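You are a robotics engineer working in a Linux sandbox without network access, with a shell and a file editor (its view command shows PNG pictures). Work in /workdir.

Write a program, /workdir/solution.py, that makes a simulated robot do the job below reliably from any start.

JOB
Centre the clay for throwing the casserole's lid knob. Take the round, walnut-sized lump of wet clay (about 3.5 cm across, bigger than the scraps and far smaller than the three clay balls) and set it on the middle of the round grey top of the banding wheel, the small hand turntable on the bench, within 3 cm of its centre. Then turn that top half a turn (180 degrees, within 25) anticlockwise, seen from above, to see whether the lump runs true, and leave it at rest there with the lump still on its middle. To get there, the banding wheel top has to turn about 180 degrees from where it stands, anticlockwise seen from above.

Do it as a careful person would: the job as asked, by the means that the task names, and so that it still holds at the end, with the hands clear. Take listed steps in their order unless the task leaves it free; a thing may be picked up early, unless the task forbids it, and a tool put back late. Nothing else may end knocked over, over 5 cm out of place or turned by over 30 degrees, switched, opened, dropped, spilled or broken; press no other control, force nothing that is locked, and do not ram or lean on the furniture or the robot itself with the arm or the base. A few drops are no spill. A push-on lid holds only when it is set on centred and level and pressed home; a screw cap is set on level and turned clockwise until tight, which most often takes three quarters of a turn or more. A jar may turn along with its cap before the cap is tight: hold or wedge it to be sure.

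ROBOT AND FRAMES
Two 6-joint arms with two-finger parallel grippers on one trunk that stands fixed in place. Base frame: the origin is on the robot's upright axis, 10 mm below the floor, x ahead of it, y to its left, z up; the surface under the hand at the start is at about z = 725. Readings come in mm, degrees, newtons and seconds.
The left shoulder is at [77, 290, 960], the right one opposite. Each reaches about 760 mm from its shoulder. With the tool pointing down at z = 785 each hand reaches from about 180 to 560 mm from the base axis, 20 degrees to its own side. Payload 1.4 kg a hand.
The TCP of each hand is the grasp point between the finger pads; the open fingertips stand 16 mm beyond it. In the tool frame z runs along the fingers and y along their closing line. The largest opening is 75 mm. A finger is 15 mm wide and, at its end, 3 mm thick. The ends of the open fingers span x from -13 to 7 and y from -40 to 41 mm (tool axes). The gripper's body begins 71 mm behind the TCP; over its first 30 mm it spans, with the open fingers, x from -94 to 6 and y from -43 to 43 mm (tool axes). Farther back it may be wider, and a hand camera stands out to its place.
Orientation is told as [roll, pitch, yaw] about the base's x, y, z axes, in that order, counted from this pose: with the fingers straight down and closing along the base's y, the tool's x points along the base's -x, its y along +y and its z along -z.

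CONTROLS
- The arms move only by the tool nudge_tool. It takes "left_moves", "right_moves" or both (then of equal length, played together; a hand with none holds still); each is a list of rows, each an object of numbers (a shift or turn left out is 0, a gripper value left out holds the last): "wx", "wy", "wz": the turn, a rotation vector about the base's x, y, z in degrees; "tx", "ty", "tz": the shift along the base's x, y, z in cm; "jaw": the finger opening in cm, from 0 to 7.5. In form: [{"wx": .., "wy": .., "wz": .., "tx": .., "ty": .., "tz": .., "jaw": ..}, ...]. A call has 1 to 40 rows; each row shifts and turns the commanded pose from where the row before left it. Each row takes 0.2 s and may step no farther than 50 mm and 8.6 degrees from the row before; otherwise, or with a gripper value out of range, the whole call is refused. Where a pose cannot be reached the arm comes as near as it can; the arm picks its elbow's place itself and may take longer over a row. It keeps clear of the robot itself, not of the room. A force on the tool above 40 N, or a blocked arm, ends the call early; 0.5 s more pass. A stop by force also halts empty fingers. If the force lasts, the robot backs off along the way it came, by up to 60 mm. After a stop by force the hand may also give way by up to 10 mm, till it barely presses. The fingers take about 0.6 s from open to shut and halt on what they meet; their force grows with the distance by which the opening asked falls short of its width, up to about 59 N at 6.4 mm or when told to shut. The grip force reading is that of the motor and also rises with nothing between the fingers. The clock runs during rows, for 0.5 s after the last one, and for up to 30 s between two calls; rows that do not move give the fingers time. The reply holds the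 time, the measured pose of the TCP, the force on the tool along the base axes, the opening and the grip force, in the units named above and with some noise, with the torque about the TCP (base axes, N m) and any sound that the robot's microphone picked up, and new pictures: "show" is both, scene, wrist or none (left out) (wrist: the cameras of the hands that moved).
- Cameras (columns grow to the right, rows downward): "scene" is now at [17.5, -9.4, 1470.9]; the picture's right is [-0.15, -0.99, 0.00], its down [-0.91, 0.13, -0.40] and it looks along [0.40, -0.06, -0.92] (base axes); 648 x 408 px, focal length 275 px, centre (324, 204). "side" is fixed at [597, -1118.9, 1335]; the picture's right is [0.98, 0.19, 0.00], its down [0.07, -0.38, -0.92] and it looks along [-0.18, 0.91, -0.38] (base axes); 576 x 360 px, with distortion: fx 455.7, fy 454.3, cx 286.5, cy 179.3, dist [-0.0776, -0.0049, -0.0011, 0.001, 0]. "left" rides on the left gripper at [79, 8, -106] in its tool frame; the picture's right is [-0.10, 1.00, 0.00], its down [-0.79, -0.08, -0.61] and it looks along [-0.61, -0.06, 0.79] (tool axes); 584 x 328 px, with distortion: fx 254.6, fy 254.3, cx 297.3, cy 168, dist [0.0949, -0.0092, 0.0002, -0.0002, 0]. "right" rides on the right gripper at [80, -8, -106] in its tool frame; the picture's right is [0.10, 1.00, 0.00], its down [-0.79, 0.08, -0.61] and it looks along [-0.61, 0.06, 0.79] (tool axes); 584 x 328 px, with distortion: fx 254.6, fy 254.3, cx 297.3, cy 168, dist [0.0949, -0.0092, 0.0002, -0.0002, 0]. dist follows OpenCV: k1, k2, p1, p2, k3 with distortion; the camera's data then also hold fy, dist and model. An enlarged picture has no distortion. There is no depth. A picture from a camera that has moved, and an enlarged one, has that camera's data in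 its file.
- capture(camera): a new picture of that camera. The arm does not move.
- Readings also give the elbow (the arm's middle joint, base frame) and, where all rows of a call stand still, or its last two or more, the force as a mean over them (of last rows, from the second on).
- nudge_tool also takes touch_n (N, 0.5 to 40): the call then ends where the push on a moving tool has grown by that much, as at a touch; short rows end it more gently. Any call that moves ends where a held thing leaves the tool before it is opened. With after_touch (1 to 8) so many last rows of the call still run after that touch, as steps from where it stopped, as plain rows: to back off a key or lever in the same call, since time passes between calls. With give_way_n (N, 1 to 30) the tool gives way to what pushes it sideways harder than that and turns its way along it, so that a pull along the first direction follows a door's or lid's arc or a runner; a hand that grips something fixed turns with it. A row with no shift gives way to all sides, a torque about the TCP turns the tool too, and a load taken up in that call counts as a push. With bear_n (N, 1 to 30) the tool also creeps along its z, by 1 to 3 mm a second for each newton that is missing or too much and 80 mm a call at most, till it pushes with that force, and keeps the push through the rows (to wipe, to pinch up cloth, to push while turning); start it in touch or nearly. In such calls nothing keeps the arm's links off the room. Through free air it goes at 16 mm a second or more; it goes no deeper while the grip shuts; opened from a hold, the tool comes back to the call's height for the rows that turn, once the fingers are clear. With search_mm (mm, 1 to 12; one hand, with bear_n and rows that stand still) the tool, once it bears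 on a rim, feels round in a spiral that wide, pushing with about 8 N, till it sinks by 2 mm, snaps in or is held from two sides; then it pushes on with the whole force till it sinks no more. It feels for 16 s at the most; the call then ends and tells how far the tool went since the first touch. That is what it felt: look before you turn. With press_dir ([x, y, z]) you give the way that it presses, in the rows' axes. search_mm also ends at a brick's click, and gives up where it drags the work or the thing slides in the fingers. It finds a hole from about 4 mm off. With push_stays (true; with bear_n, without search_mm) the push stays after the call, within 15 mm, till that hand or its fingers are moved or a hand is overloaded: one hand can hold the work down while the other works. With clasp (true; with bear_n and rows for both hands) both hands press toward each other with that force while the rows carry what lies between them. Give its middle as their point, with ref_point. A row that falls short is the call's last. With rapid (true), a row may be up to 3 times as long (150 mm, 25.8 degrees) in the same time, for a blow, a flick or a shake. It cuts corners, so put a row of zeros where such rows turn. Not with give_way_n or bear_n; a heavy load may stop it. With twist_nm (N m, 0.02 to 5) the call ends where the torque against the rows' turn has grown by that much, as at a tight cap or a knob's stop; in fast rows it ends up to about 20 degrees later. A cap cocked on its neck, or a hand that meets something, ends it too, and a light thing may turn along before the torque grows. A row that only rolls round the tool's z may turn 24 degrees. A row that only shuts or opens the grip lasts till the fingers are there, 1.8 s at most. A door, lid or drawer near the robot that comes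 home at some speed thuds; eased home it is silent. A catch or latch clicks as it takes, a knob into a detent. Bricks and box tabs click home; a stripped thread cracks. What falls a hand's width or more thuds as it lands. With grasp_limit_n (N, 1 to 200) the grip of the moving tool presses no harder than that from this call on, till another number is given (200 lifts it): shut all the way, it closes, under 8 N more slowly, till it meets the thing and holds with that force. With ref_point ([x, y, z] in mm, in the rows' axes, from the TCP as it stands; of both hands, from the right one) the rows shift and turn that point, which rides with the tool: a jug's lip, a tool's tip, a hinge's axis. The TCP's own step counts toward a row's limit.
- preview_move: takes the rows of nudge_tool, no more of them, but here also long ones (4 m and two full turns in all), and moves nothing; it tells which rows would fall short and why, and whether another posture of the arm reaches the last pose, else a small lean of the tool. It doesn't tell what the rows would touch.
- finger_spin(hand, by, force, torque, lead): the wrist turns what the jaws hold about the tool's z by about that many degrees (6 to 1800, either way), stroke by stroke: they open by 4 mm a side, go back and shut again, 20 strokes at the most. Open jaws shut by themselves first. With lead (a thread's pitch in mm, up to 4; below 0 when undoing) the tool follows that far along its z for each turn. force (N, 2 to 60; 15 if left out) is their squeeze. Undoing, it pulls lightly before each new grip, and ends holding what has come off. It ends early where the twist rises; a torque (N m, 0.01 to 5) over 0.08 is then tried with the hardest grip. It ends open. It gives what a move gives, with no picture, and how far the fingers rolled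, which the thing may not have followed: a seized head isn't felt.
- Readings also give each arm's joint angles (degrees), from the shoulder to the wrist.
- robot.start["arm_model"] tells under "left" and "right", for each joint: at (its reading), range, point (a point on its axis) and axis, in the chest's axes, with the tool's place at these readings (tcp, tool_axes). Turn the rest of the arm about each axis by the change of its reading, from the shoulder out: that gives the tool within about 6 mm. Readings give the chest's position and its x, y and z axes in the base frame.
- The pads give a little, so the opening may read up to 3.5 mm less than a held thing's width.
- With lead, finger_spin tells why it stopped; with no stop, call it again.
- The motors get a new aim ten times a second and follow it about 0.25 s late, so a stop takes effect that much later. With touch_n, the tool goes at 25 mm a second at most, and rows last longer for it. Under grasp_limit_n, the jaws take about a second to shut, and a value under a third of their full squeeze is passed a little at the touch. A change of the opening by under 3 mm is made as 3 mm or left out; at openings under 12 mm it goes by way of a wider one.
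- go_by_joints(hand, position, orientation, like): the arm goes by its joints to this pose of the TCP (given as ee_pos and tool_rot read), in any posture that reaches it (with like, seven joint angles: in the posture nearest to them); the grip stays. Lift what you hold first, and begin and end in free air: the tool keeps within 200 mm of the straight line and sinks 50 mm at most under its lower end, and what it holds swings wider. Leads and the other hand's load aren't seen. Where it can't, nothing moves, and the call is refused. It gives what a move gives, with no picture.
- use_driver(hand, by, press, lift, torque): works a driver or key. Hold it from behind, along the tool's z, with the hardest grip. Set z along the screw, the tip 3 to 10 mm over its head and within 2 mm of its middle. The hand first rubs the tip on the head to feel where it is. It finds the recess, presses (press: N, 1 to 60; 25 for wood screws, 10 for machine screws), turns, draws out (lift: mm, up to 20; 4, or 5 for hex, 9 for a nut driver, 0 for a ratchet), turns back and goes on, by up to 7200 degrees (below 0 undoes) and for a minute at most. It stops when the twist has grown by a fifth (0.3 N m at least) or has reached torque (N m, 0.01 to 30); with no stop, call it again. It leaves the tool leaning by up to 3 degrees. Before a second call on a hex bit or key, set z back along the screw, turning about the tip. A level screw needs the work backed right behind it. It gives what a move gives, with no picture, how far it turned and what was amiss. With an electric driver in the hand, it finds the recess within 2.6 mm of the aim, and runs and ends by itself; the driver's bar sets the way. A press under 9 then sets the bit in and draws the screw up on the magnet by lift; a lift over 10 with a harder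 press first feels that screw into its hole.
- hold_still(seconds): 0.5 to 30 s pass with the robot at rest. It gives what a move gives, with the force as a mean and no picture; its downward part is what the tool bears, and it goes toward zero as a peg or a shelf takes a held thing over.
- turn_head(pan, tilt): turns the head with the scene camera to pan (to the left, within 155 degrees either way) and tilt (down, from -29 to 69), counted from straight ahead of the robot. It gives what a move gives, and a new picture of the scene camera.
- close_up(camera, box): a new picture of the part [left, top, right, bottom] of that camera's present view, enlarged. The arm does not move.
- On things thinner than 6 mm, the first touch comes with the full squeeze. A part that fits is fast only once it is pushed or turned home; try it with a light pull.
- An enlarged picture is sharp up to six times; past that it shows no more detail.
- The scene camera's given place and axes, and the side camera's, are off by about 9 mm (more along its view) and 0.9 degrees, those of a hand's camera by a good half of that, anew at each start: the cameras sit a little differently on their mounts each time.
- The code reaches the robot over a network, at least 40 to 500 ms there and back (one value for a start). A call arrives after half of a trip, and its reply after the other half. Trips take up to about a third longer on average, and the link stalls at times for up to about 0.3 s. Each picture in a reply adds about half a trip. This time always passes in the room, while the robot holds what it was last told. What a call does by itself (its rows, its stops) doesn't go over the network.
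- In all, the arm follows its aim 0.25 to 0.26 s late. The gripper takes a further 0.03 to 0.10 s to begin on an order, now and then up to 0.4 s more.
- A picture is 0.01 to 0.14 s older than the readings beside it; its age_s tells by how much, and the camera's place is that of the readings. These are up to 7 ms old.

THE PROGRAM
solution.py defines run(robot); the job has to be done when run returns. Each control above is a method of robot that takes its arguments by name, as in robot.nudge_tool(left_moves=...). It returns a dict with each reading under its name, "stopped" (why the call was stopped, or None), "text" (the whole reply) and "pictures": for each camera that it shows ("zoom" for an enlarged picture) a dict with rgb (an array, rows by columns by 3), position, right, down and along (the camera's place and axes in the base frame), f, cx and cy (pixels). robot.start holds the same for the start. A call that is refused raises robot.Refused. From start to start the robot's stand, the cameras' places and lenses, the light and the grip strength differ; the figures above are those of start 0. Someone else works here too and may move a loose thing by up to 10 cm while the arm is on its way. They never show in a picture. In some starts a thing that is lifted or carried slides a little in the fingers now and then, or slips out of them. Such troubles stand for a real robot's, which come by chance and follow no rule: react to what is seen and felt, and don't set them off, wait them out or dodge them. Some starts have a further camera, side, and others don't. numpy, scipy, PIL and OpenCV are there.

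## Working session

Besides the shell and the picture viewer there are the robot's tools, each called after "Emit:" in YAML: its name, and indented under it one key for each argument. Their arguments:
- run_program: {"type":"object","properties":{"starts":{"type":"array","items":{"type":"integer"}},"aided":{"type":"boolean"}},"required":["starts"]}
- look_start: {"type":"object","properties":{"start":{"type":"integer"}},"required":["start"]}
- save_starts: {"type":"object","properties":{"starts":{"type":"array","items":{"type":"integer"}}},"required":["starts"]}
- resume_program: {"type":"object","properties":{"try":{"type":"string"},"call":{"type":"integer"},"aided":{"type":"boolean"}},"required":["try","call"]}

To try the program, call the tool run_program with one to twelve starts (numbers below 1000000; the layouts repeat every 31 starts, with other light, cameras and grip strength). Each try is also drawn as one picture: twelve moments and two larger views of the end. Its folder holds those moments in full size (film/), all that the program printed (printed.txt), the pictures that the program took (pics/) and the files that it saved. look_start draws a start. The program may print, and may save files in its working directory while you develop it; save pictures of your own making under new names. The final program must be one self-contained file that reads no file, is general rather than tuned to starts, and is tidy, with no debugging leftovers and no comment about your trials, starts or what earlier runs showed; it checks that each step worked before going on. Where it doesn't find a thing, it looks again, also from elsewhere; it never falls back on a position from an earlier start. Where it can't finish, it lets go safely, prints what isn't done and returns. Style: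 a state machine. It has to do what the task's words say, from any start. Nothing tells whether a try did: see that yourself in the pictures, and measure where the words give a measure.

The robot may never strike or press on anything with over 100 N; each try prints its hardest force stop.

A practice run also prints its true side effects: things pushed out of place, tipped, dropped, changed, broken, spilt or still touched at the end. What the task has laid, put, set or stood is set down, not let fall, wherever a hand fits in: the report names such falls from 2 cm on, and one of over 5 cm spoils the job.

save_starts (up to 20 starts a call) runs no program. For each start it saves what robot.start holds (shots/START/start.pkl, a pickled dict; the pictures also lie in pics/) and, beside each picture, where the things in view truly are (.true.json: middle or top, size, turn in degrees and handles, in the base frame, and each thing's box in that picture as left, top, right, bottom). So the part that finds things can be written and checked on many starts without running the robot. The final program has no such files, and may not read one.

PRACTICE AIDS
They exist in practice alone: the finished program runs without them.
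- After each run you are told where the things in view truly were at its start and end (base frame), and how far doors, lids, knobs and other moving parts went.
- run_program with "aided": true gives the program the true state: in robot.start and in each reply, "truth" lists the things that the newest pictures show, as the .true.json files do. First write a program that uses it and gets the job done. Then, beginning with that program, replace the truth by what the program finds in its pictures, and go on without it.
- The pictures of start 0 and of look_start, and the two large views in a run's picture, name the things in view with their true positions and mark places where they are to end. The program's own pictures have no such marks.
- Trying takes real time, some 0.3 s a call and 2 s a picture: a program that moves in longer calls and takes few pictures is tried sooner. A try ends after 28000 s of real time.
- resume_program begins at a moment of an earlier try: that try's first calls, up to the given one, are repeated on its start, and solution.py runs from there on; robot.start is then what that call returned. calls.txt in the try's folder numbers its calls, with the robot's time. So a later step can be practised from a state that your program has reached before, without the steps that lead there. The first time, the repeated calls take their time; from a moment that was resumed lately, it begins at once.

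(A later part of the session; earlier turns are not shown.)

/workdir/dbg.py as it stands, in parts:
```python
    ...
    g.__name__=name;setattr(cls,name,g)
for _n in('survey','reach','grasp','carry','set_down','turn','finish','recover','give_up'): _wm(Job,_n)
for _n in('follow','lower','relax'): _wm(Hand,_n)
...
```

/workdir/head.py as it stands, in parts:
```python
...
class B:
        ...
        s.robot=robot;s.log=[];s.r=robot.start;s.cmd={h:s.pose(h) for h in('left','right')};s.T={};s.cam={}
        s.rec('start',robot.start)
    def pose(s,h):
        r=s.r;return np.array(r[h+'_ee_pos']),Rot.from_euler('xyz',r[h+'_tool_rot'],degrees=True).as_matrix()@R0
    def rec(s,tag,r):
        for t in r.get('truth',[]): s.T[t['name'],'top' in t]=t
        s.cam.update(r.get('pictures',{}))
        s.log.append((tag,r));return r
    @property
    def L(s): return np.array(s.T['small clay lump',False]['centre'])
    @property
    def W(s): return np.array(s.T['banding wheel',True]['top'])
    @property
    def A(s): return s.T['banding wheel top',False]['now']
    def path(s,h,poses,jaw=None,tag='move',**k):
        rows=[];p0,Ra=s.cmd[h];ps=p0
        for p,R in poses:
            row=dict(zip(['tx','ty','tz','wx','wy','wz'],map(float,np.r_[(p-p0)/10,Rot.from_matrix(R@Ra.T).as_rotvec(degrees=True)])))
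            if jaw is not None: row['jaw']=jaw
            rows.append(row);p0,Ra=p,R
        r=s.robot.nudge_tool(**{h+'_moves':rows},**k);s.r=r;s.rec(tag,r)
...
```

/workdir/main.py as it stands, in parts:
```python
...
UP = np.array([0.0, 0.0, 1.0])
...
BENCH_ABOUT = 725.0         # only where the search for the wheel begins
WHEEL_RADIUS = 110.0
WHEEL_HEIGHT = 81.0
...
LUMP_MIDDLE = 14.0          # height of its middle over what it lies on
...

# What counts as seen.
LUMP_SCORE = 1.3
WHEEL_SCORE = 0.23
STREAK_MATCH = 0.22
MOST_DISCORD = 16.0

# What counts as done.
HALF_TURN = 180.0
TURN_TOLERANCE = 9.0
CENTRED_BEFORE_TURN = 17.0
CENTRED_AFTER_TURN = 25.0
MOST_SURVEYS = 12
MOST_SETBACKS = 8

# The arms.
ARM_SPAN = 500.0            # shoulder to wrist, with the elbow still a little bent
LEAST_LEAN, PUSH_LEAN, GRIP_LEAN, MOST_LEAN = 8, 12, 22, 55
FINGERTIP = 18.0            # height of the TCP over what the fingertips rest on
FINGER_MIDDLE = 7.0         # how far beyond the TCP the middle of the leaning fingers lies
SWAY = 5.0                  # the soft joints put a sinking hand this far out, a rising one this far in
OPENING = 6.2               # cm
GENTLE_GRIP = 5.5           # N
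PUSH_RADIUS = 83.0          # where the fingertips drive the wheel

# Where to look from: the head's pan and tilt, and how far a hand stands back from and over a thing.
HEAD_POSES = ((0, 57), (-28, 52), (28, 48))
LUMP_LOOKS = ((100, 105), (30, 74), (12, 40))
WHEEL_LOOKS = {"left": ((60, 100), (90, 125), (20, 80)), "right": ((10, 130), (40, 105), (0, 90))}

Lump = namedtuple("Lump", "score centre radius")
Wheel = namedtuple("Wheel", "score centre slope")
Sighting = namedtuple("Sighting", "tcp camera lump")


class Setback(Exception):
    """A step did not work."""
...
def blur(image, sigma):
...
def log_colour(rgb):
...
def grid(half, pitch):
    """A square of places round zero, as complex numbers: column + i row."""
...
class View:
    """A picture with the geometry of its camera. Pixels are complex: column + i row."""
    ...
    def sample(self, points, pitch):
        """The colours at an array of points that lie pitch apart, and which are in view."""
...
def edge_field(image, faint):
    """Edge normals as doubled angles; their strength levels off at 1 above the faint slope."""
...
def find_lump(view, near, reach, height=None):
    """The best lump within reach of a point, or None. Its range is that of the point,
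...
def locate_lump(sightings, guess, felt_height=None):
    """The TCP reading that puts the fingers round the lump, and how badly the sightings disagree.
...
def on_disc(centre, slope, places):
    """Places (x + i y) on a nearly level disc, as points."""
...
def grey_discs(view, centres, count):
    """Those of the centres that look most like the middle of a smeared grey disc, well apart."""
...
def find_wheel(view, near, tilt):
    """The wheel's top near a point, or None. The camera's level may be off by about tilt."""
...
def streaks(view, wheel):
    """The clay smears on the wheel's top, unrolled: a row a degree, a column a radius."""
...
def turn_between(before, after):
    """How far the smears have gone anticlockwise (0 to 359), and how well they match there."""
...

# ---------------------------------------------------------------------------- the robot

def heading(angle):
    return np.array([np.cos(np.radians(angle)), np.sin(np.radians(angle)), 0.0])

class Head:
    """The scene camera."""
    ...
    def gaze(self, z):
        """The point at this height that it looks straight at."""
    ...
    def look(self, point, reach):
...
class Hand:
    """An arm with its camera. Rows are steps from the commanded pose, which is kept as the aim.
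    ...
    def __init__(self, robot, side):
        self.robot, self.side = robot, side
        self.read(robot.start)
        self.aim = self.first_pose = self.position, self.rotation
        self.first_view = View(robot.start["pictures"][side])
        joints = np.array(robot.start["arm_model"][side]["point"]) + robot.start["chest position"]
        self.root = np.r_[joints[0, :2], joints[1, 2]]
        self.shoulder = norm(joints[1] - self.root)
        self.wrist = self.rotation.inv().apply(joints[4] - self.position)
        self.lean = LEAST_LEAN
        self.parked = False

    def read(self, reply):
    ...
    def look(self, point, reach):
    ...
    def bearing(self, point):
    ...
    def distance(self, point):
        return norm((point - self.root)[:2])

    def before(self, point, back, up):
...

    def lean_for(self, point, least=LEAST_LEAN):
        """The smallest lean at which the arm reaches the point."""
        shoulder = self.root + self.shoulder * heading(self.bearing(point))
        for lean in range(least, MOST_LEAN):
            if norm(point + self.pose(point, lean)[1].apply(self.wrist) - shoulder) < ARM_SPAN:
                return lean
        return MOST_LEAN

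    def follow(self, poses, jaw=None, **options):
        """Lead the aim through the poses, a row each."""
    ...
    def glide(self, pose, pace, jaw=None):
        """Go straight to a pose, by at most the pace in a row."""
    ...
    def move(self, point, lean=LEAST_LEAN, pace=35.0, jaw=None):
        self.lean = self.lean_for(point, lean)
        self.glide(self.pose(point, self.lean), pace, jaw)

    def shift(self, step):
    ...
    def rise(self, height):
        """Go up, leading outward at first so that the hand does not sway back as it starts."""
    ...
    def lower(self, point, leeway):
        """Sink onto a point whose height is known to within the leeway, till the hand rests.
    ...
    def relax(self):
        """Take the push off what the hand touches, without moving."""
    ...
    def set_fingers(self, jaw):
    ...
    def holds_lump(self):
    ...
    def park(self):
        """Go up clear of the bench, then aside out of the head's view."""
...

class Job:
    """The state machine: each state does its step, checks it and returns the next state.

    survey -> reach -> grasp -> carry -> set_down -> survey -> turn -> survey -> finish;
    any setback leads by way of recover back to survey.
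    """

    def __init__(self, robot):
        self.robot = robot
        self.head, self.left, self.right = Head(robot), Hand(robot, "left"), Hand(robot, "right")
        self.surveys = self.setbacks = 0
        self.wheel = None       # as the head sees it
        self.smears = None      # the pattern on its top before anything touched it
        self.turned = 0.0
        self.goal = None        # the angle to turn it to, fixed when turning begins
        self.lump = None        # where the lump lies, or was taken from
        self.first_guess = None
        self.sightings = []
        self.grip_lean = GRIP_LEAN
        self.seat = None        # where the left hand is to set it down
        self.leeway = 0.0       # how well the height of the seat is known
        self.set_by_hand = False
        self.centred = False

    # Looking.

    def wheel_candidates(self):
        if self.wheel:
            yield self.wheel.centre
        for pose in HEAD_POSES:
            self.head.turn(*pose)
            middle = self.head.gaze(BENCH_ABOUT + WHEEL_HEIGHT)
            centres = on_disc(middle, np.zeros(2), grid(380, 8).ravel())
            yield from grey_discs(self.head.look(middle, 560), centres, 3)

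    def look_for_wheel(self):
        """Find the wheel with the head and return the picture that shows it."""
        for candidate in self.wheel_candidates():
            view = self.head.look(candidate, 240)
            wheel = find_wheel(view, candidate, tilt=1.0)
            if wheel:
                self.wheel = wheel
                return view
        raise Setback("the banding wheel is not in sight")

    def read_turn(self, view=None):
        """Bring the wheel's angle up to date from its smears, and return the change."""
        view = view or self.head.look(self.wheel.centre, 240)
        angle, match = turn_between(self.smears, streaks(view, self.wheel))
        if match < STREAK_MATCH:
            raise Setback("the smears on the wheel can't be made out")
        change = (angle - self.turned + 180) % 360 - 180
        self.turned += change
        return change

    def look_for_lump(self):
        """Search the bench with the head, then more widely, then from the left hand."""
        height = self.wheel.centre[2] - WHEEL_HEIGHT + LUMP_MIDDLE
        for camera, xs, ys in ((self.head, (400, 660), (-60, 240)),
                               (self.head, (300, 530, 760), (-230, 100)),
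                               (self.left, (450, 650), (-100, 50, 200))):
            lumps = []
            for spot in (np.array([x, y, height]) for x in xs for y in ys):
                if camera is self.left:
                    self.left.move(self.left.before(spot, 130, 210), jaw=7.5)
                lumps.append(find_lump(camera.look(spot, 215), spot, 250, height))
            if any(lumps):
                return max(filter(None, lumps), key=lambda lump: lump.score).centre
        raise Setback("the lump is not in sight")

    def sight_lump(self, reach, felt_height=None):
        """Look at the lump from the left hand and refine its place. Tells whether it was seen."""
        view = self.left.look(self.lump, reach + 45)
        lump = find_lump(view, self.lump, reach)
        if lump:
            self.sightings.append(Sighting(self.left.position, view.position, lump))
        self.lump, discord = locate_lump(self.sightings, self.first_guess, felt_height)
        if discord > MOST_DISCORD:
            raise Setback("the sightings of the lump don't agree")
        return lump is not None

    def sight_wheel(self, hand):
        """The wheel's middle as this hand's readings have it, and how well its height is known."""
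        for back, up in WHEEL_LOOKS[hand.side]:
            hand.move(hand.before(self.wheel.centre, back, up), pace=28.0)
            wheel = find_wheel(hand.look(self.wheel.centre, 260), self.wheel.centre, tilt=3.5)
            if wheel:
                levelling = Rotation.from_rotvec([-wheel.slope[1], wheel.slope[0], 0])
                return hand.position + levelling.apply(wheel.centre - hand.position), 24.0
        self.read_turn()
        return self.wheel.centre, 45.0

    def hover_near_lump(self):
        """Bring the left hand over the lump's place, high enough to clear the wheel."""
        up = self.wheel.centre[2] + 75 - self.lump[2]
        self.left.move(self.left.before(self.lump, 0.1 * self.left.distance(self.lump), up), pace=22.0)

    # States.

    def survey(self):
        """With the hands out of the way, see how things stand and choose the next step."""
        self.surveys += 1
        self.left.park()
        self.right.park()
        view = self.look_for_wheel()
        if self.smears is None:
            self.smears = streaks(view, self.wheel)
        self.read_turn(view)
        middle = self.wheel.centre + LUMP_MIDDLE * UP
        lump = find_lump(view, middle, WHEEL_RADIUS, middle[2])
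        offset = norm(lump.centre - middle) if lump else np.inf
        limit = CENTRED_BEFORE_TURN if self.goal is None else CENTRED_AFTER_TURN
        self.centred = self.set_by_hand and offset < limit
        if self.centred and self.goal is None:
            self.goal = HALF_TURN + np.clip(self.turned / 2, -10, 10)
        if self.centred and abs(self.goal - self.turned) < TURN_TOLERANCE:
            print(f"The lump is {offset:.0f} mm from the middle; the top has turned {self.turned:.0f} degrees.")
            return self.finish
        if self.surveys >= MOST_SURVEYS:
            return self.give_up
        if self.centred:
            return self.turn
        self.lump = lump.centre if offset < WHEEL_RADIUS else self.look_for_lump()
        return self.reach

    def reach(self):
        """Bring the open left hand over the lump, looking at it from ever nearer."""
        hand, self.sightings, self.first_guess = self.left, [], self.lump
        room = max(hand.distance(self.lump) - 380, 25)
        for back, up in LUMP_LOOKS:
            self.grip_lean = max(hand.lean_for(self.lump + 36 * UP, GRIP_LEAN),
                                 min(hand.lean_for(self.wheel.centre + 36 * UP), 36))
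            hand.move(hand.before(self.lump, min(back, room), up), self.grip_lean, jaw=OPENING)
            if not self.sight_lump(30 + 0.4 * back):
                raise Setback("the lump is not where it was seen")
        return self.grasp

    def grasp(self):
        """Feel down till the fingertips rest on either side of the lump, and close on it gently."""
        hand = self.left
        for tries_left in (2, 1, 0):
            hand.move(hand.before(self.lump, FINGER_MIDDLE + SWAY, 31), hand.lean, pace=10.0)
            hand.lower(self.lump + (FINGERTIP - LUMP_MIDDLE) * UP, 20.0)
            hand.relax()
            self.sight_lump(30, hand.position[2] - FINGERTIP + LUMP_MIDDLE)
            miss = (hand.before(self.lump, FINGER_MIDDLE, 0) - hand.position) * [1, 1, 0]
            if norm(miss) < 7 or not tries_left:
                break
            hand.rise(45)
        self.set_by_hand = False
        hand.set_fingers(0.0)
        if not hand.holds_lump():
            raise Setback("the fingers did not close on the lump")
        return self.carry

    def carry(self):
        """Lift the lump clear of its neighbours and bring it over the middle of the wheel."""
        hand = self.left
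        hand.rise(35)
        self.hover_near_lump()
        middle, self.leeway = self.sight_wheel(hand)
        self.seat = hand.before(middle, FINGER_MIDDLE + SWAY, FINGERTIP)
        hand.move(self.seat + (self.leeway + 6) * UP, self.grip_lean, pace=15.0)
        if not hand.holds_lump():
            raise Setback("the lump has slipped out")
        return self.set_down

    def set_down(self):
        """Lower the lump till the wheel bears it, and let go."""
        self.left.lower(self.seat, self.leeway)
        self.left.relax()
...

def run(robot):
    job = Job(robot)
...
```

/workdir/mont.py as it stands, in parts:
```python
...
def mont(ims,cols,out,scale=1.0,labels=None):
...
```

View /workdir/v/a.png

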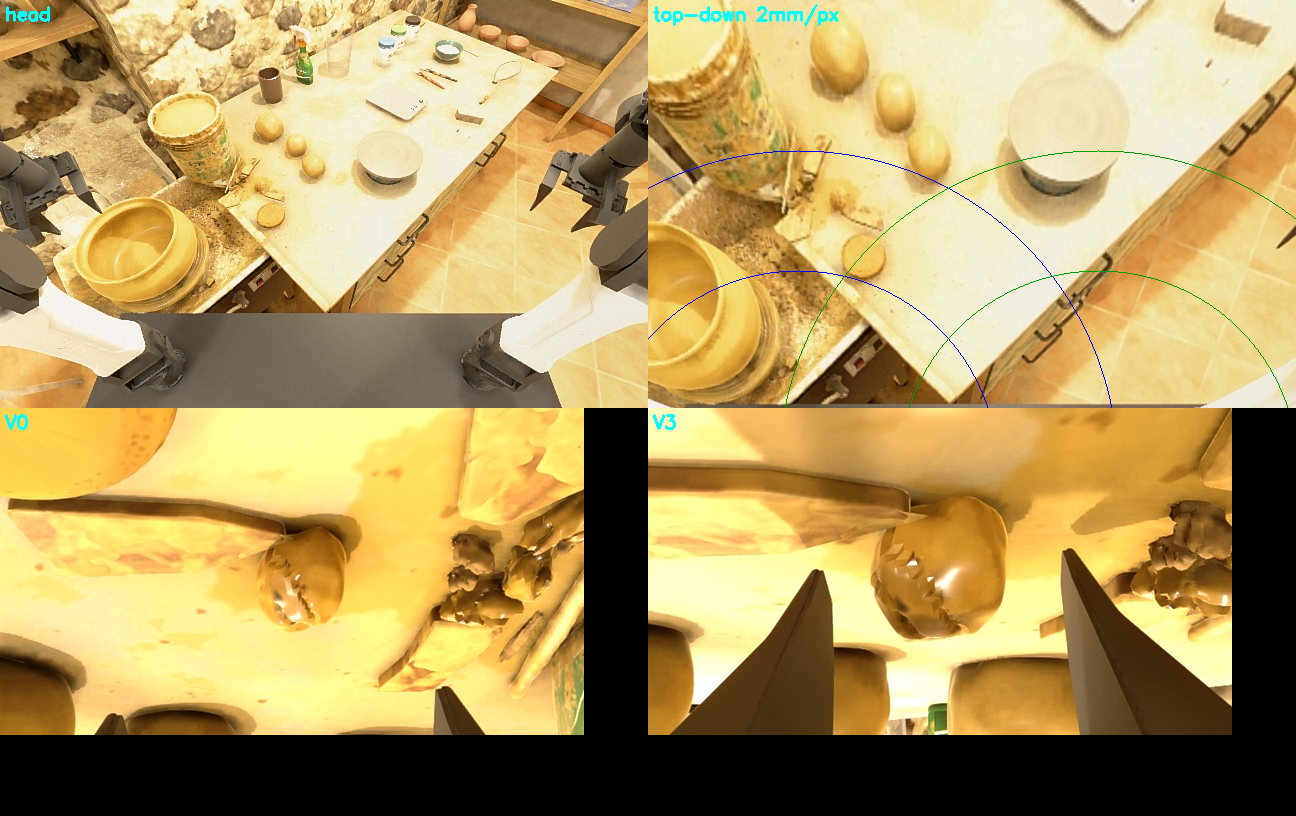

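```bash
cd /workdir && python3 - <<'EOF'
s=open('main.py').read()
a=s.index("# What counts as seen.");b=s.index("Lump = namedtuple")
s=s[:a]+'''# What counts as seen.
LUMP_SCORE = 1.3            # to follow the lump from one picture to the next
LUMP_FOUND = 1.42           # to go and have a closer look
LUMP_SURE = 1.7             # to take hold of it
MOST_DISCORD = 16.0
WHEEL_SCORE = 0.23
STREAK_MATCH = 0.22

# What counts as done.
HALF_TURN = 180.0
TURN_TOLERANCE = 9.0
CENTRED_BEFORE_TURN = 17.0
CENTRED_AFTER_TURN = 25.0
MOST_SURVEYS = 16
MOST_SETBACKS = 8

# The arms.
ARM_SPAN = 500.0            # shoulder to wrist, with the elbow still a little bent
EASY_REACH, FULL_REACH = 560.0, 670.0       # from an arm's root, at bench height
LEAST_LEAN, PUSH_LEAN, GRIP_LEAN, MOST_LEAN = 8, 12, 22, 55
FINGERTIP = 18.0            # height of the TCP over what the fingertips rest on
FINGER_MIDDLE = 7.0         # how far beyond the TCP the middle of the leaning fingers lies
SWAY = 5.0                  # soft joints put a sinking hand this far out, a rising one this far in
OPENING = 6.2               # cm
GENTLE_GRIP = 5.5           # N
PUSH_RADIUS = 83.0          # where the fingertips drive the wheel

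# Where to look from: the head's pan and tilt; how far a hand stands back from and over a thing.
HEAD_POSES = ((0, 57), (-28, 52), (28, 48))
LUMP_LOOKS = ((100, 105), (30, 74), (12, 40))
WHEEL_LOOKS = ((25, 105), (55, 130), (0, 85))

'''+s[b:]
s=s.replace('''

# ---------------------------------------------------------------------------- the robot
''','''

# ---------------------------------------------------------------------------- seeing the bench

def bare_bench(view, middle, on_bench):
    """Points round the middle and how much bare bench lies all round each.

    The bench is the plain area that holds most of the points on_bench.
    """
    half, pitch = 300, 2.0
    points = on_disc(middle, np.zeros(2), grid(half, pitch))
    rgb, seen = view.sample(points, pitch)
    plain = seen & (abs(edge_field(blur(log_colour(rgb), 1.2), 0.03)) < 0.5)
    room = ndimage.distance_transform_edt(plain) * pitch
    areas = ndimage.label(room > 20)[0]
    columns, rows = np.int32((np.clip(on_bench - middle, -half, half)[:, :2] + half) / pitch).T
    votes = np.bincount(areas[rows, columns])
    votes[0] = 0
    return points.reshape(-1, 3), (room * (areas == votes.argmax())).ravel()


# ---------------------------------------------------------------------------- the robot
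''')
s=s.replace("        return norm((point - self.root)[:2])\n","        return norm((point - self.root)[..., :2], axis=-1)\n")
a=s.index("class Job:");b=s.index("def run(robot):")
s=s[:a]+'''class Job:
    """The state machine: each state does its step, checks it and returns the next state.

    survey -> reach -> grasp -> carry -> set_down -> survey -> turn -> survey -> finish.
    Where no hand reaches both things, the first round only brings the lump to the other hand.
    A setback in any state leads to recover -> withdraw -> survey, and in the end to give_up.
    """

    def __init__(self, robot):
        self.robot = robot
        self.head = Head(robot)
        self.hands = Hand(robot, "left"), Hand(robot, "right")
        self.surveys = self.setbacks = 0

        self.wheel = None           # as the head sees it
        self.smears = None          # the pattern on its top before anything touched it
        self.turned = 0.0
        self.goal = None            # the angle to turn it to, fixed when the turning begins

        self.lump = None            # where the lump lies, or was taken from
        self.first_guess = None
        self.sightings = []
        self.carrier = self.hands[0]
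        self.grip_lean = GRIP_LEAN
        self.relay = None           # where the other hand is to take the lump over, if it has to
        self.seat = None            # where the carrier is to set it down
        self.leeway = 0.0           # how well the height of the seat is known
        self.set_by_hand = False
        self.centred = False

    # Looking.

    def wheel_candidates(self):
        if self.wheel:
            yield self.wheel.centre
        for pose in HEAD_POSES:
            self.head.turn(*pose)
            middle = self.head.gaze(BENCH_ABOUT + WHEEL_HEIGHT)
            centres = on_disc(middle, np.zeros(2), grid(380, 8).ravel())
            yield from grey_discs(self.head.look(middle, 560), centres, 3)

    def look_for_wheel(self):
        """Find the wheel with the head and return the picture that shows it."""
        for candidate in self.wheel_candidates():
            view = self.head.look(candidate, 240)
            wheel = find_wheel(view, candidate, tilt=1.0)
            if wheel:
                self.wheel = wheel
                return view
        raise Setback("the banding wheel is not in sight")

    def read_turn(self, view=None):
        """Bring the wheel's angle up to date from its smears, and return the change."""
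        view = view or self.head.look(self.wheel.centre, 240)
        angle, match = turn_between(self.smears, streaks(view, self.wheel))
        if match < STREAK_MATCH:
            raise Setback("the smears on the wheel can't be made out")
        change = (angle - self.turned + 180) % 360 - 180
        self.turned += change
        return change

    def look_for_lump(self):
        """Search what the hands reach: with the head, then more widely, then from the hands."""
        height = self.wheel.centre[2] - WHEEL_HEIGHT + LUMP_MIDDLE
        for by_hand, xs, ys in ((False, (400, 660), (-280, 0, 280)),
                                (False, (290, 530, 780), (-420, -140, 140, 420)),
                                (True, (450, 640), (-230, -70, 70, 230))):
            lumps = []
            for spot in (np.array([x, y, height]) for y in ys for x in xs):
                camera = self.head
                if by_hand:
                    camera = self.nearest_hand(spot)
                    self.park_hands(but=camera)
                    camera.move(camera.before(spot, 130, 210), jaw=OPENING)
                lumps.append(find_lump(camera.look(spot, 215), spot, 250, height))
            best = max(filter(None, lumps), key=lambda lump: lump.score, default=None)
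            if best and best.score > LUMP_FOUND:
                return best.centre
        raise Setback("the lump is not in sight")

    def look_for_relay(self):
        """The barest spot of the bench that both hands reach with ease."""
        middle = np.array([480, 0, self.wheel.centre[2] - WHEEL_HEIGHT])
        between = np.linspace(self.lump, self.wheel.centre, 40)[:28]
        points, room = bare_bench(self.head.look(middle, 420), middle, between)
        for hand in self.hands:
            room = room * (abs(hand.distance(points) - (EASY_REACH - 60)) < 90)
        if room.max() < 45:
            raise Setback("there is no bare spot to pass the lump on")
        return points[room.argmax()]

    def sight_lump(self, reach, felt_height=None):
        """Look at the lump from the carrier and refine its place. Tells whether it was seen."""
        view = self.carrier.look(self.lump, reach + 45)
        lump = find_lump(view, self.lump, reach)
        if lump:
            self.sightings.append(Sighting(self.carrier.position, view.position, lump))
        self.lump, discord = locate_lump(self.sightings, self.first_guess, felt_height)
        if discord > MOST_DISCORD:
            raise Setback("the sightings of the lump don't agree")
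        return lump is not None

    def sight_wheel(self, hand):
        """The wheel's middle as this hand's readings have it, and how well its height is known."""
        centre = self.wheel.centre
        stand_off = 0.3 * max(hand.distance(centre) - 470, 0)
        for back, up in WHEEL_LOOKS:
            hand.move(hand.before(centre, stand_off + back, up), pace=28.0)
            wheel = find_wheel(hand.look(centre, 260), centre, tilt=3.5)
            if wheel:
                levelling = Rotation.from_rotvec([-wheel.slope[1], wheel.slope[0], 0])
                return hand.position + levelling.apply(wheel.centre - hand.position), 26.0
        self.read_turn()
        return centre, 45.0

    # Choosing and moving the hands.

    def nearest_hand(self, point):
        return min(self.hands, key=lambda hand: hand.distance(point))

    def choose_carrier(self):
        """A hand that reaches both lump and wheel, best the same as before, else the nearer."""
        for hand in (self.carrier, *self.hands):
            if max(hand.distance(self.lump), hand.distance(self.wheel.centre)) < FULL_REACH:
                return hand
        return self.nearest_hand(self.lump)

    def park_hands(self, but=None):
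        for hand in self.hands:
            if hand is not but and not hand.parked:
                hand.park()

    def hover_near(self, place):
        """Bring the carrier nearly over a place, high enough to clear the wheel."""
        hand, up = self.carrier, self.wheel.centre[2] + 75 - place[2]
        hand.move(hand.before(place, 0.1 * hand.distance(place), up), pace=22.0)

    # The states.

    def survey(self):
        """With the hands out of the way, see how things stand and choose the next step."""
        self.surveys += 1
        self.park_hands()
        view = self.look_for_wheel()
        if self.smears is None:
            self.smears = streaks(view, self.wheel)
        self.read_turn(view)
        middle = self.wheel.centre + LUMP_MIDDLE * UP
        lump = find_lump(view, middle, WHEEL_RADIUS, middle[2])
        offset = norm(lump.centre - middle) if lump else np.inf
        limit = CENTRED_BEFORE_TURN if self.goal is None else CENTRED_AFTER_TURN
        self.centred = self.set_by_hand and offset < limit
        if self.centred and self.goal is None:
            self.goal = HALF_TURN + np.clip(self.turned / 2, -10, 10)
        if self.centred and abs(self.goal - self.turned) < TURN_TOLERANCE:
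            print(f"The lump is {offset:.0f} mm off the middle, the top at {self.turned:.0f} degrees.")
            return self.finish
        if self.surveys >= MOST_SURVEYS:
            return self.give_up
        if self.centred:
            return self.turn
        self.lump = lump.centre if offset < WHEEL_RADIUS else self.look_for_lump()
        return self.plan

    def plan(self):
        """Choose the hand that takes the lump and, if it can't reach the wheel, the relay spot."""
        self.park_hands()
        hand = self.carrier = self.choose_carrier()
        direct = (hand.distance(self.wheel.centre) < FULL_REACH
                  or hand is self.nearest_hand(self.wheel.centre))
        self.relay = None if direct else self.look_for_relay()
        end = self.wheel.centre if direct else self.relay
        self.grip_lean = min(hand.lean_for(end + 36 * UP, GRIP_LEAN), 36)
        return self.reach

    def reach(self):
        """Bring the open hand over the lump, looking at it from ever nearer."""
        hand, self.sightings, self.first_guess = self.carrier, [], self.lump
        room = max(hand.distance(self.lump) - 380, 25)
        for back, up in LUMP_LOOKS:
            lean = hand.lean_for(self.lump + 36 * UP, self.grip_lean)
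            hand.move(hand.before(self.lump, min(back, room), up), lean, jaw=OPENING)
            if not self.sight_lump(30 + 0.4 * back):
                raise Setback("the lump is not where it was seen")
        if max(sighting.lump.score for sighting in self.sightings) < LUMP_SURE:
            raise Setback("from near by this does not look like the lump")
        self.grip_lean = hand.lean
        return self.grasp

    def grasp(self):
        """Feel down till the fingertips rest on either side of the lump, and close on it gently."""
        hand = self.carrier
        for tries_left in (2, 1, 0):
            hand.move(hand.before(self.lump, FINGER_MIDDLE + SWAY, 31), self.grip_lean, pace=10.0)
            hand.lower(self.lump + (FINGERTIP - LUMP_MIDDLE) * UP, 20.0)
            hand.relax()
            self.sight_lump(30, hand.position[2] - FINGERTIP + LUMP_MIDDLE)
            miss = hand.before(self.lump, FINGER_MIDDLE, 0) - hand.position
            if norm(miss[:2]) < 7 or not tries_left:
                break
            hand.rise(45)
        self.set_by_hand = False
        hand.set_fingers(0.0)
        if not hand.holds_lump():
            raise Setback("the fingers did not close on the lump")
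        return self.carry

    def carry(self):
        """Lift the lump clear of its neighbours and bring it over its seat."""
        hand = self.carrier
        hand.rise(35)
        self.hover_near(self.lump)
        if self.relay is None:
            place, self.leeway = self.sight_wheel(hand)
        else:
            place, self.leeway = np.r_[self.relay[:2], self.lump[2] - LUMP_MIDDLE], 30.0
            self.hover_near(place)
        self.seat = hand.before(place, FINGER_MIDDLE + SWAY, FINGERTIP)
        hand.move(self.seat + (self.leeway + 6) * UP, self.grip_lean, pace=15.0)
        if not hand.holds_lump():
            raise Setback("the lump has slipped out")
        return self.set_down

    def set_down(self):
        """Lower the lump till its seat bears it, and let go."""
        hand = self.carrier
        hand.lower(self.seat, self.leeway)
        hand.relax()
        self.set_by_hand = hand.holds_lump()
        hand.set_fingers(OPENING)
        if hand.holds_lump():
            raise Setback("the fingers did not open")
        hand.rise(45)
        return self.survey

    def turn(self):
        """Press the shut fingertips on the top and lead it round, watching its smears.

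        A stroke ends straight beyond the axle, or straight before it if the wheel is far off:
        there the hand's sway on lifting can't flick the top on.
        """
        hand = self.nearest_hand(self.wheel.centre)
        hand.set_fingers(0.0)
        middle, leeway = self.sight_wheel(hand)
        end, longest = hand.bearing(middle), 220
        if hand.distance(middle) + PUSH_RADIUS > EASY_REACH + 40:
            end, longest = end + 180, 66
        stroke = np.clip(self.goal - self.turned, -longest, longest)
        angle, stop_at = end - stroke, self.turned + stroke
        touch = middle + PUSH_RADIUS * heading(angle) + FINGERTIP * UP
        hand.move(touch + (leeway + 12) * UP, PUSH_LEAN, pace=20.0)
        hand.lower(touch, leeway)
        pivot, lean = np.r_[middle[:2], hand.aim[0][2] - 2], hand.lean
        for _ in range(6):
            sweep = np.clip(stop_at - self.turned, -80, 80)
            if abs(sweep) < 3:
                break
            arc = [pivot + PUSH_RADIUS * heading(angle + part)
                   for part in np.linspace(0, sweep, int(abs(sweep) / 3.5) + 2)[1:]]
            hand.follow([hand.pose(point, hand.lean_for(point + 20 * UP, lean)) for point in arc])
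            angle += sweep
            if abs(self.read_turn() - sweep) > 35:
                raise Setback("the top does not follow the fingers")
        hand.relax()
        hand.rise(45)
        return self.survey

    def finish(self):
        """Make sure that the top is at rest."""
        self.robot.hold_still(seconds=1.5)
        if abs(self.read_turn()) > 1:
            raise Setback("the top is still turning")
        print("Done.")
        return None

    def recover(self):
        """Put a held lump back where it was taken."""
        hand = self.carrier
        if hand.holds_lump():
            hand.rise(35)
            self.hover_near(self.lump)
            hand.move(hand.before(self.lump, FINGER_MIDDLE, 40), self.grip_lean, pace=15.0)
            with suppress(Setback):
                hand.lower(self.lump, 35.0)
        return self.withdraw

    def withdraw(self):
        """Let go, lift the hands off whatever they touch and take them aside."""
        for hand in self.hands:
            if not hand.parked:
                hand.relax()
                if hand.width > 5:
                    hand.set_fingers(OPENING)
                hand.rise(45)
                hand.park()
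        return self.survey if self.setbacks < MOST_SETBACKS else self.give_up

    def give_up(self):
        """Say what is left undone."""
        if not self.centred:
            print("Not done: the lump has not been set on the middle of the wheel.")
        print(f"Not done: the half turn; the top was last seen at {self.turned:.0f} degrees.")
        return None


'''+s[b:]
s=s.replace("survey -> reach -> grasp","survey -> plan -> reach -> grasp")
# the lean is read off the aim
s=s.replace("        self.lean = LEAST_LEAN\n","")
s=s.replace('''        self.lean = self.lean_for(point, lean)
        self.glide(self.pose(point, self.lean), pace, jaw)
''','''        self.glide(self.pose(point, self.lean_for(point, lean)), pace, jaw)
''')
s=s.replace('''    def lean_for(self, point''','''    @property
    def lean(self):
        return round(-self.aim[1].as_euler("xyz", degrees=True)[1])

    def lean_for(self, point''')
open('main.py','w').write(s)
EOF
sed -i "s/for _n in('survey',/for _n in('survey','plan',/" dbg.py
cat > t11.py <<'EOF'
from main import *
import json,glob,pickle
from mont import mont
ims=[]
for n in (27,24,30,26):
    d=f'runs/012_start{n}/';f=sorted(glob.glob(d+'pics/*_zoom.png'))[0]
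    p=json.load(open(f[:-3]+'json'));p['rgb']=cv2.imread(f)[...,::-1];v=View(p)
    log=pickle.load(open(d+'log.pkl','rb'));W=[r for t,r in log if t=='find_wheel' and r][0][1];L=[r for t,r in log if t=='find_lump' and r][0][1]
    m=np.array([480,0,W[2]-81]);P,room=bare_bench(v,m,np.linspace(L,W,40)[:28])
    im=np.uint8(v.sample(P.reshape(301,301,3),2)[0])[...,::-1].copy();im[...,0]=np.clip(room.reshape(301,301)*2.5,0,255)
    for y in(300,-300): room=room*(abs(norm(P[:,:2]-[60,y],axis=1)-500)<90)
    k=room.argmax();print(P[k],room[k]);cv2.circle(im,(int(k%301),int(k//301)),int(room[k]/2),(0,0,0));ims.append(im)
mont(ims,4,'v/a.png',1)
EOF
python3 t11.py; cat main.py dbg.py > solution.py
```

```text
[460.         -96.         708.03028935] 118.06777714516353
[436.          48.         712.54465655] 86.27861844049197
[440.          70.         706.09514026] 85.0411665018772
[442.         104.         723.97161949] 85.88364221433555
```

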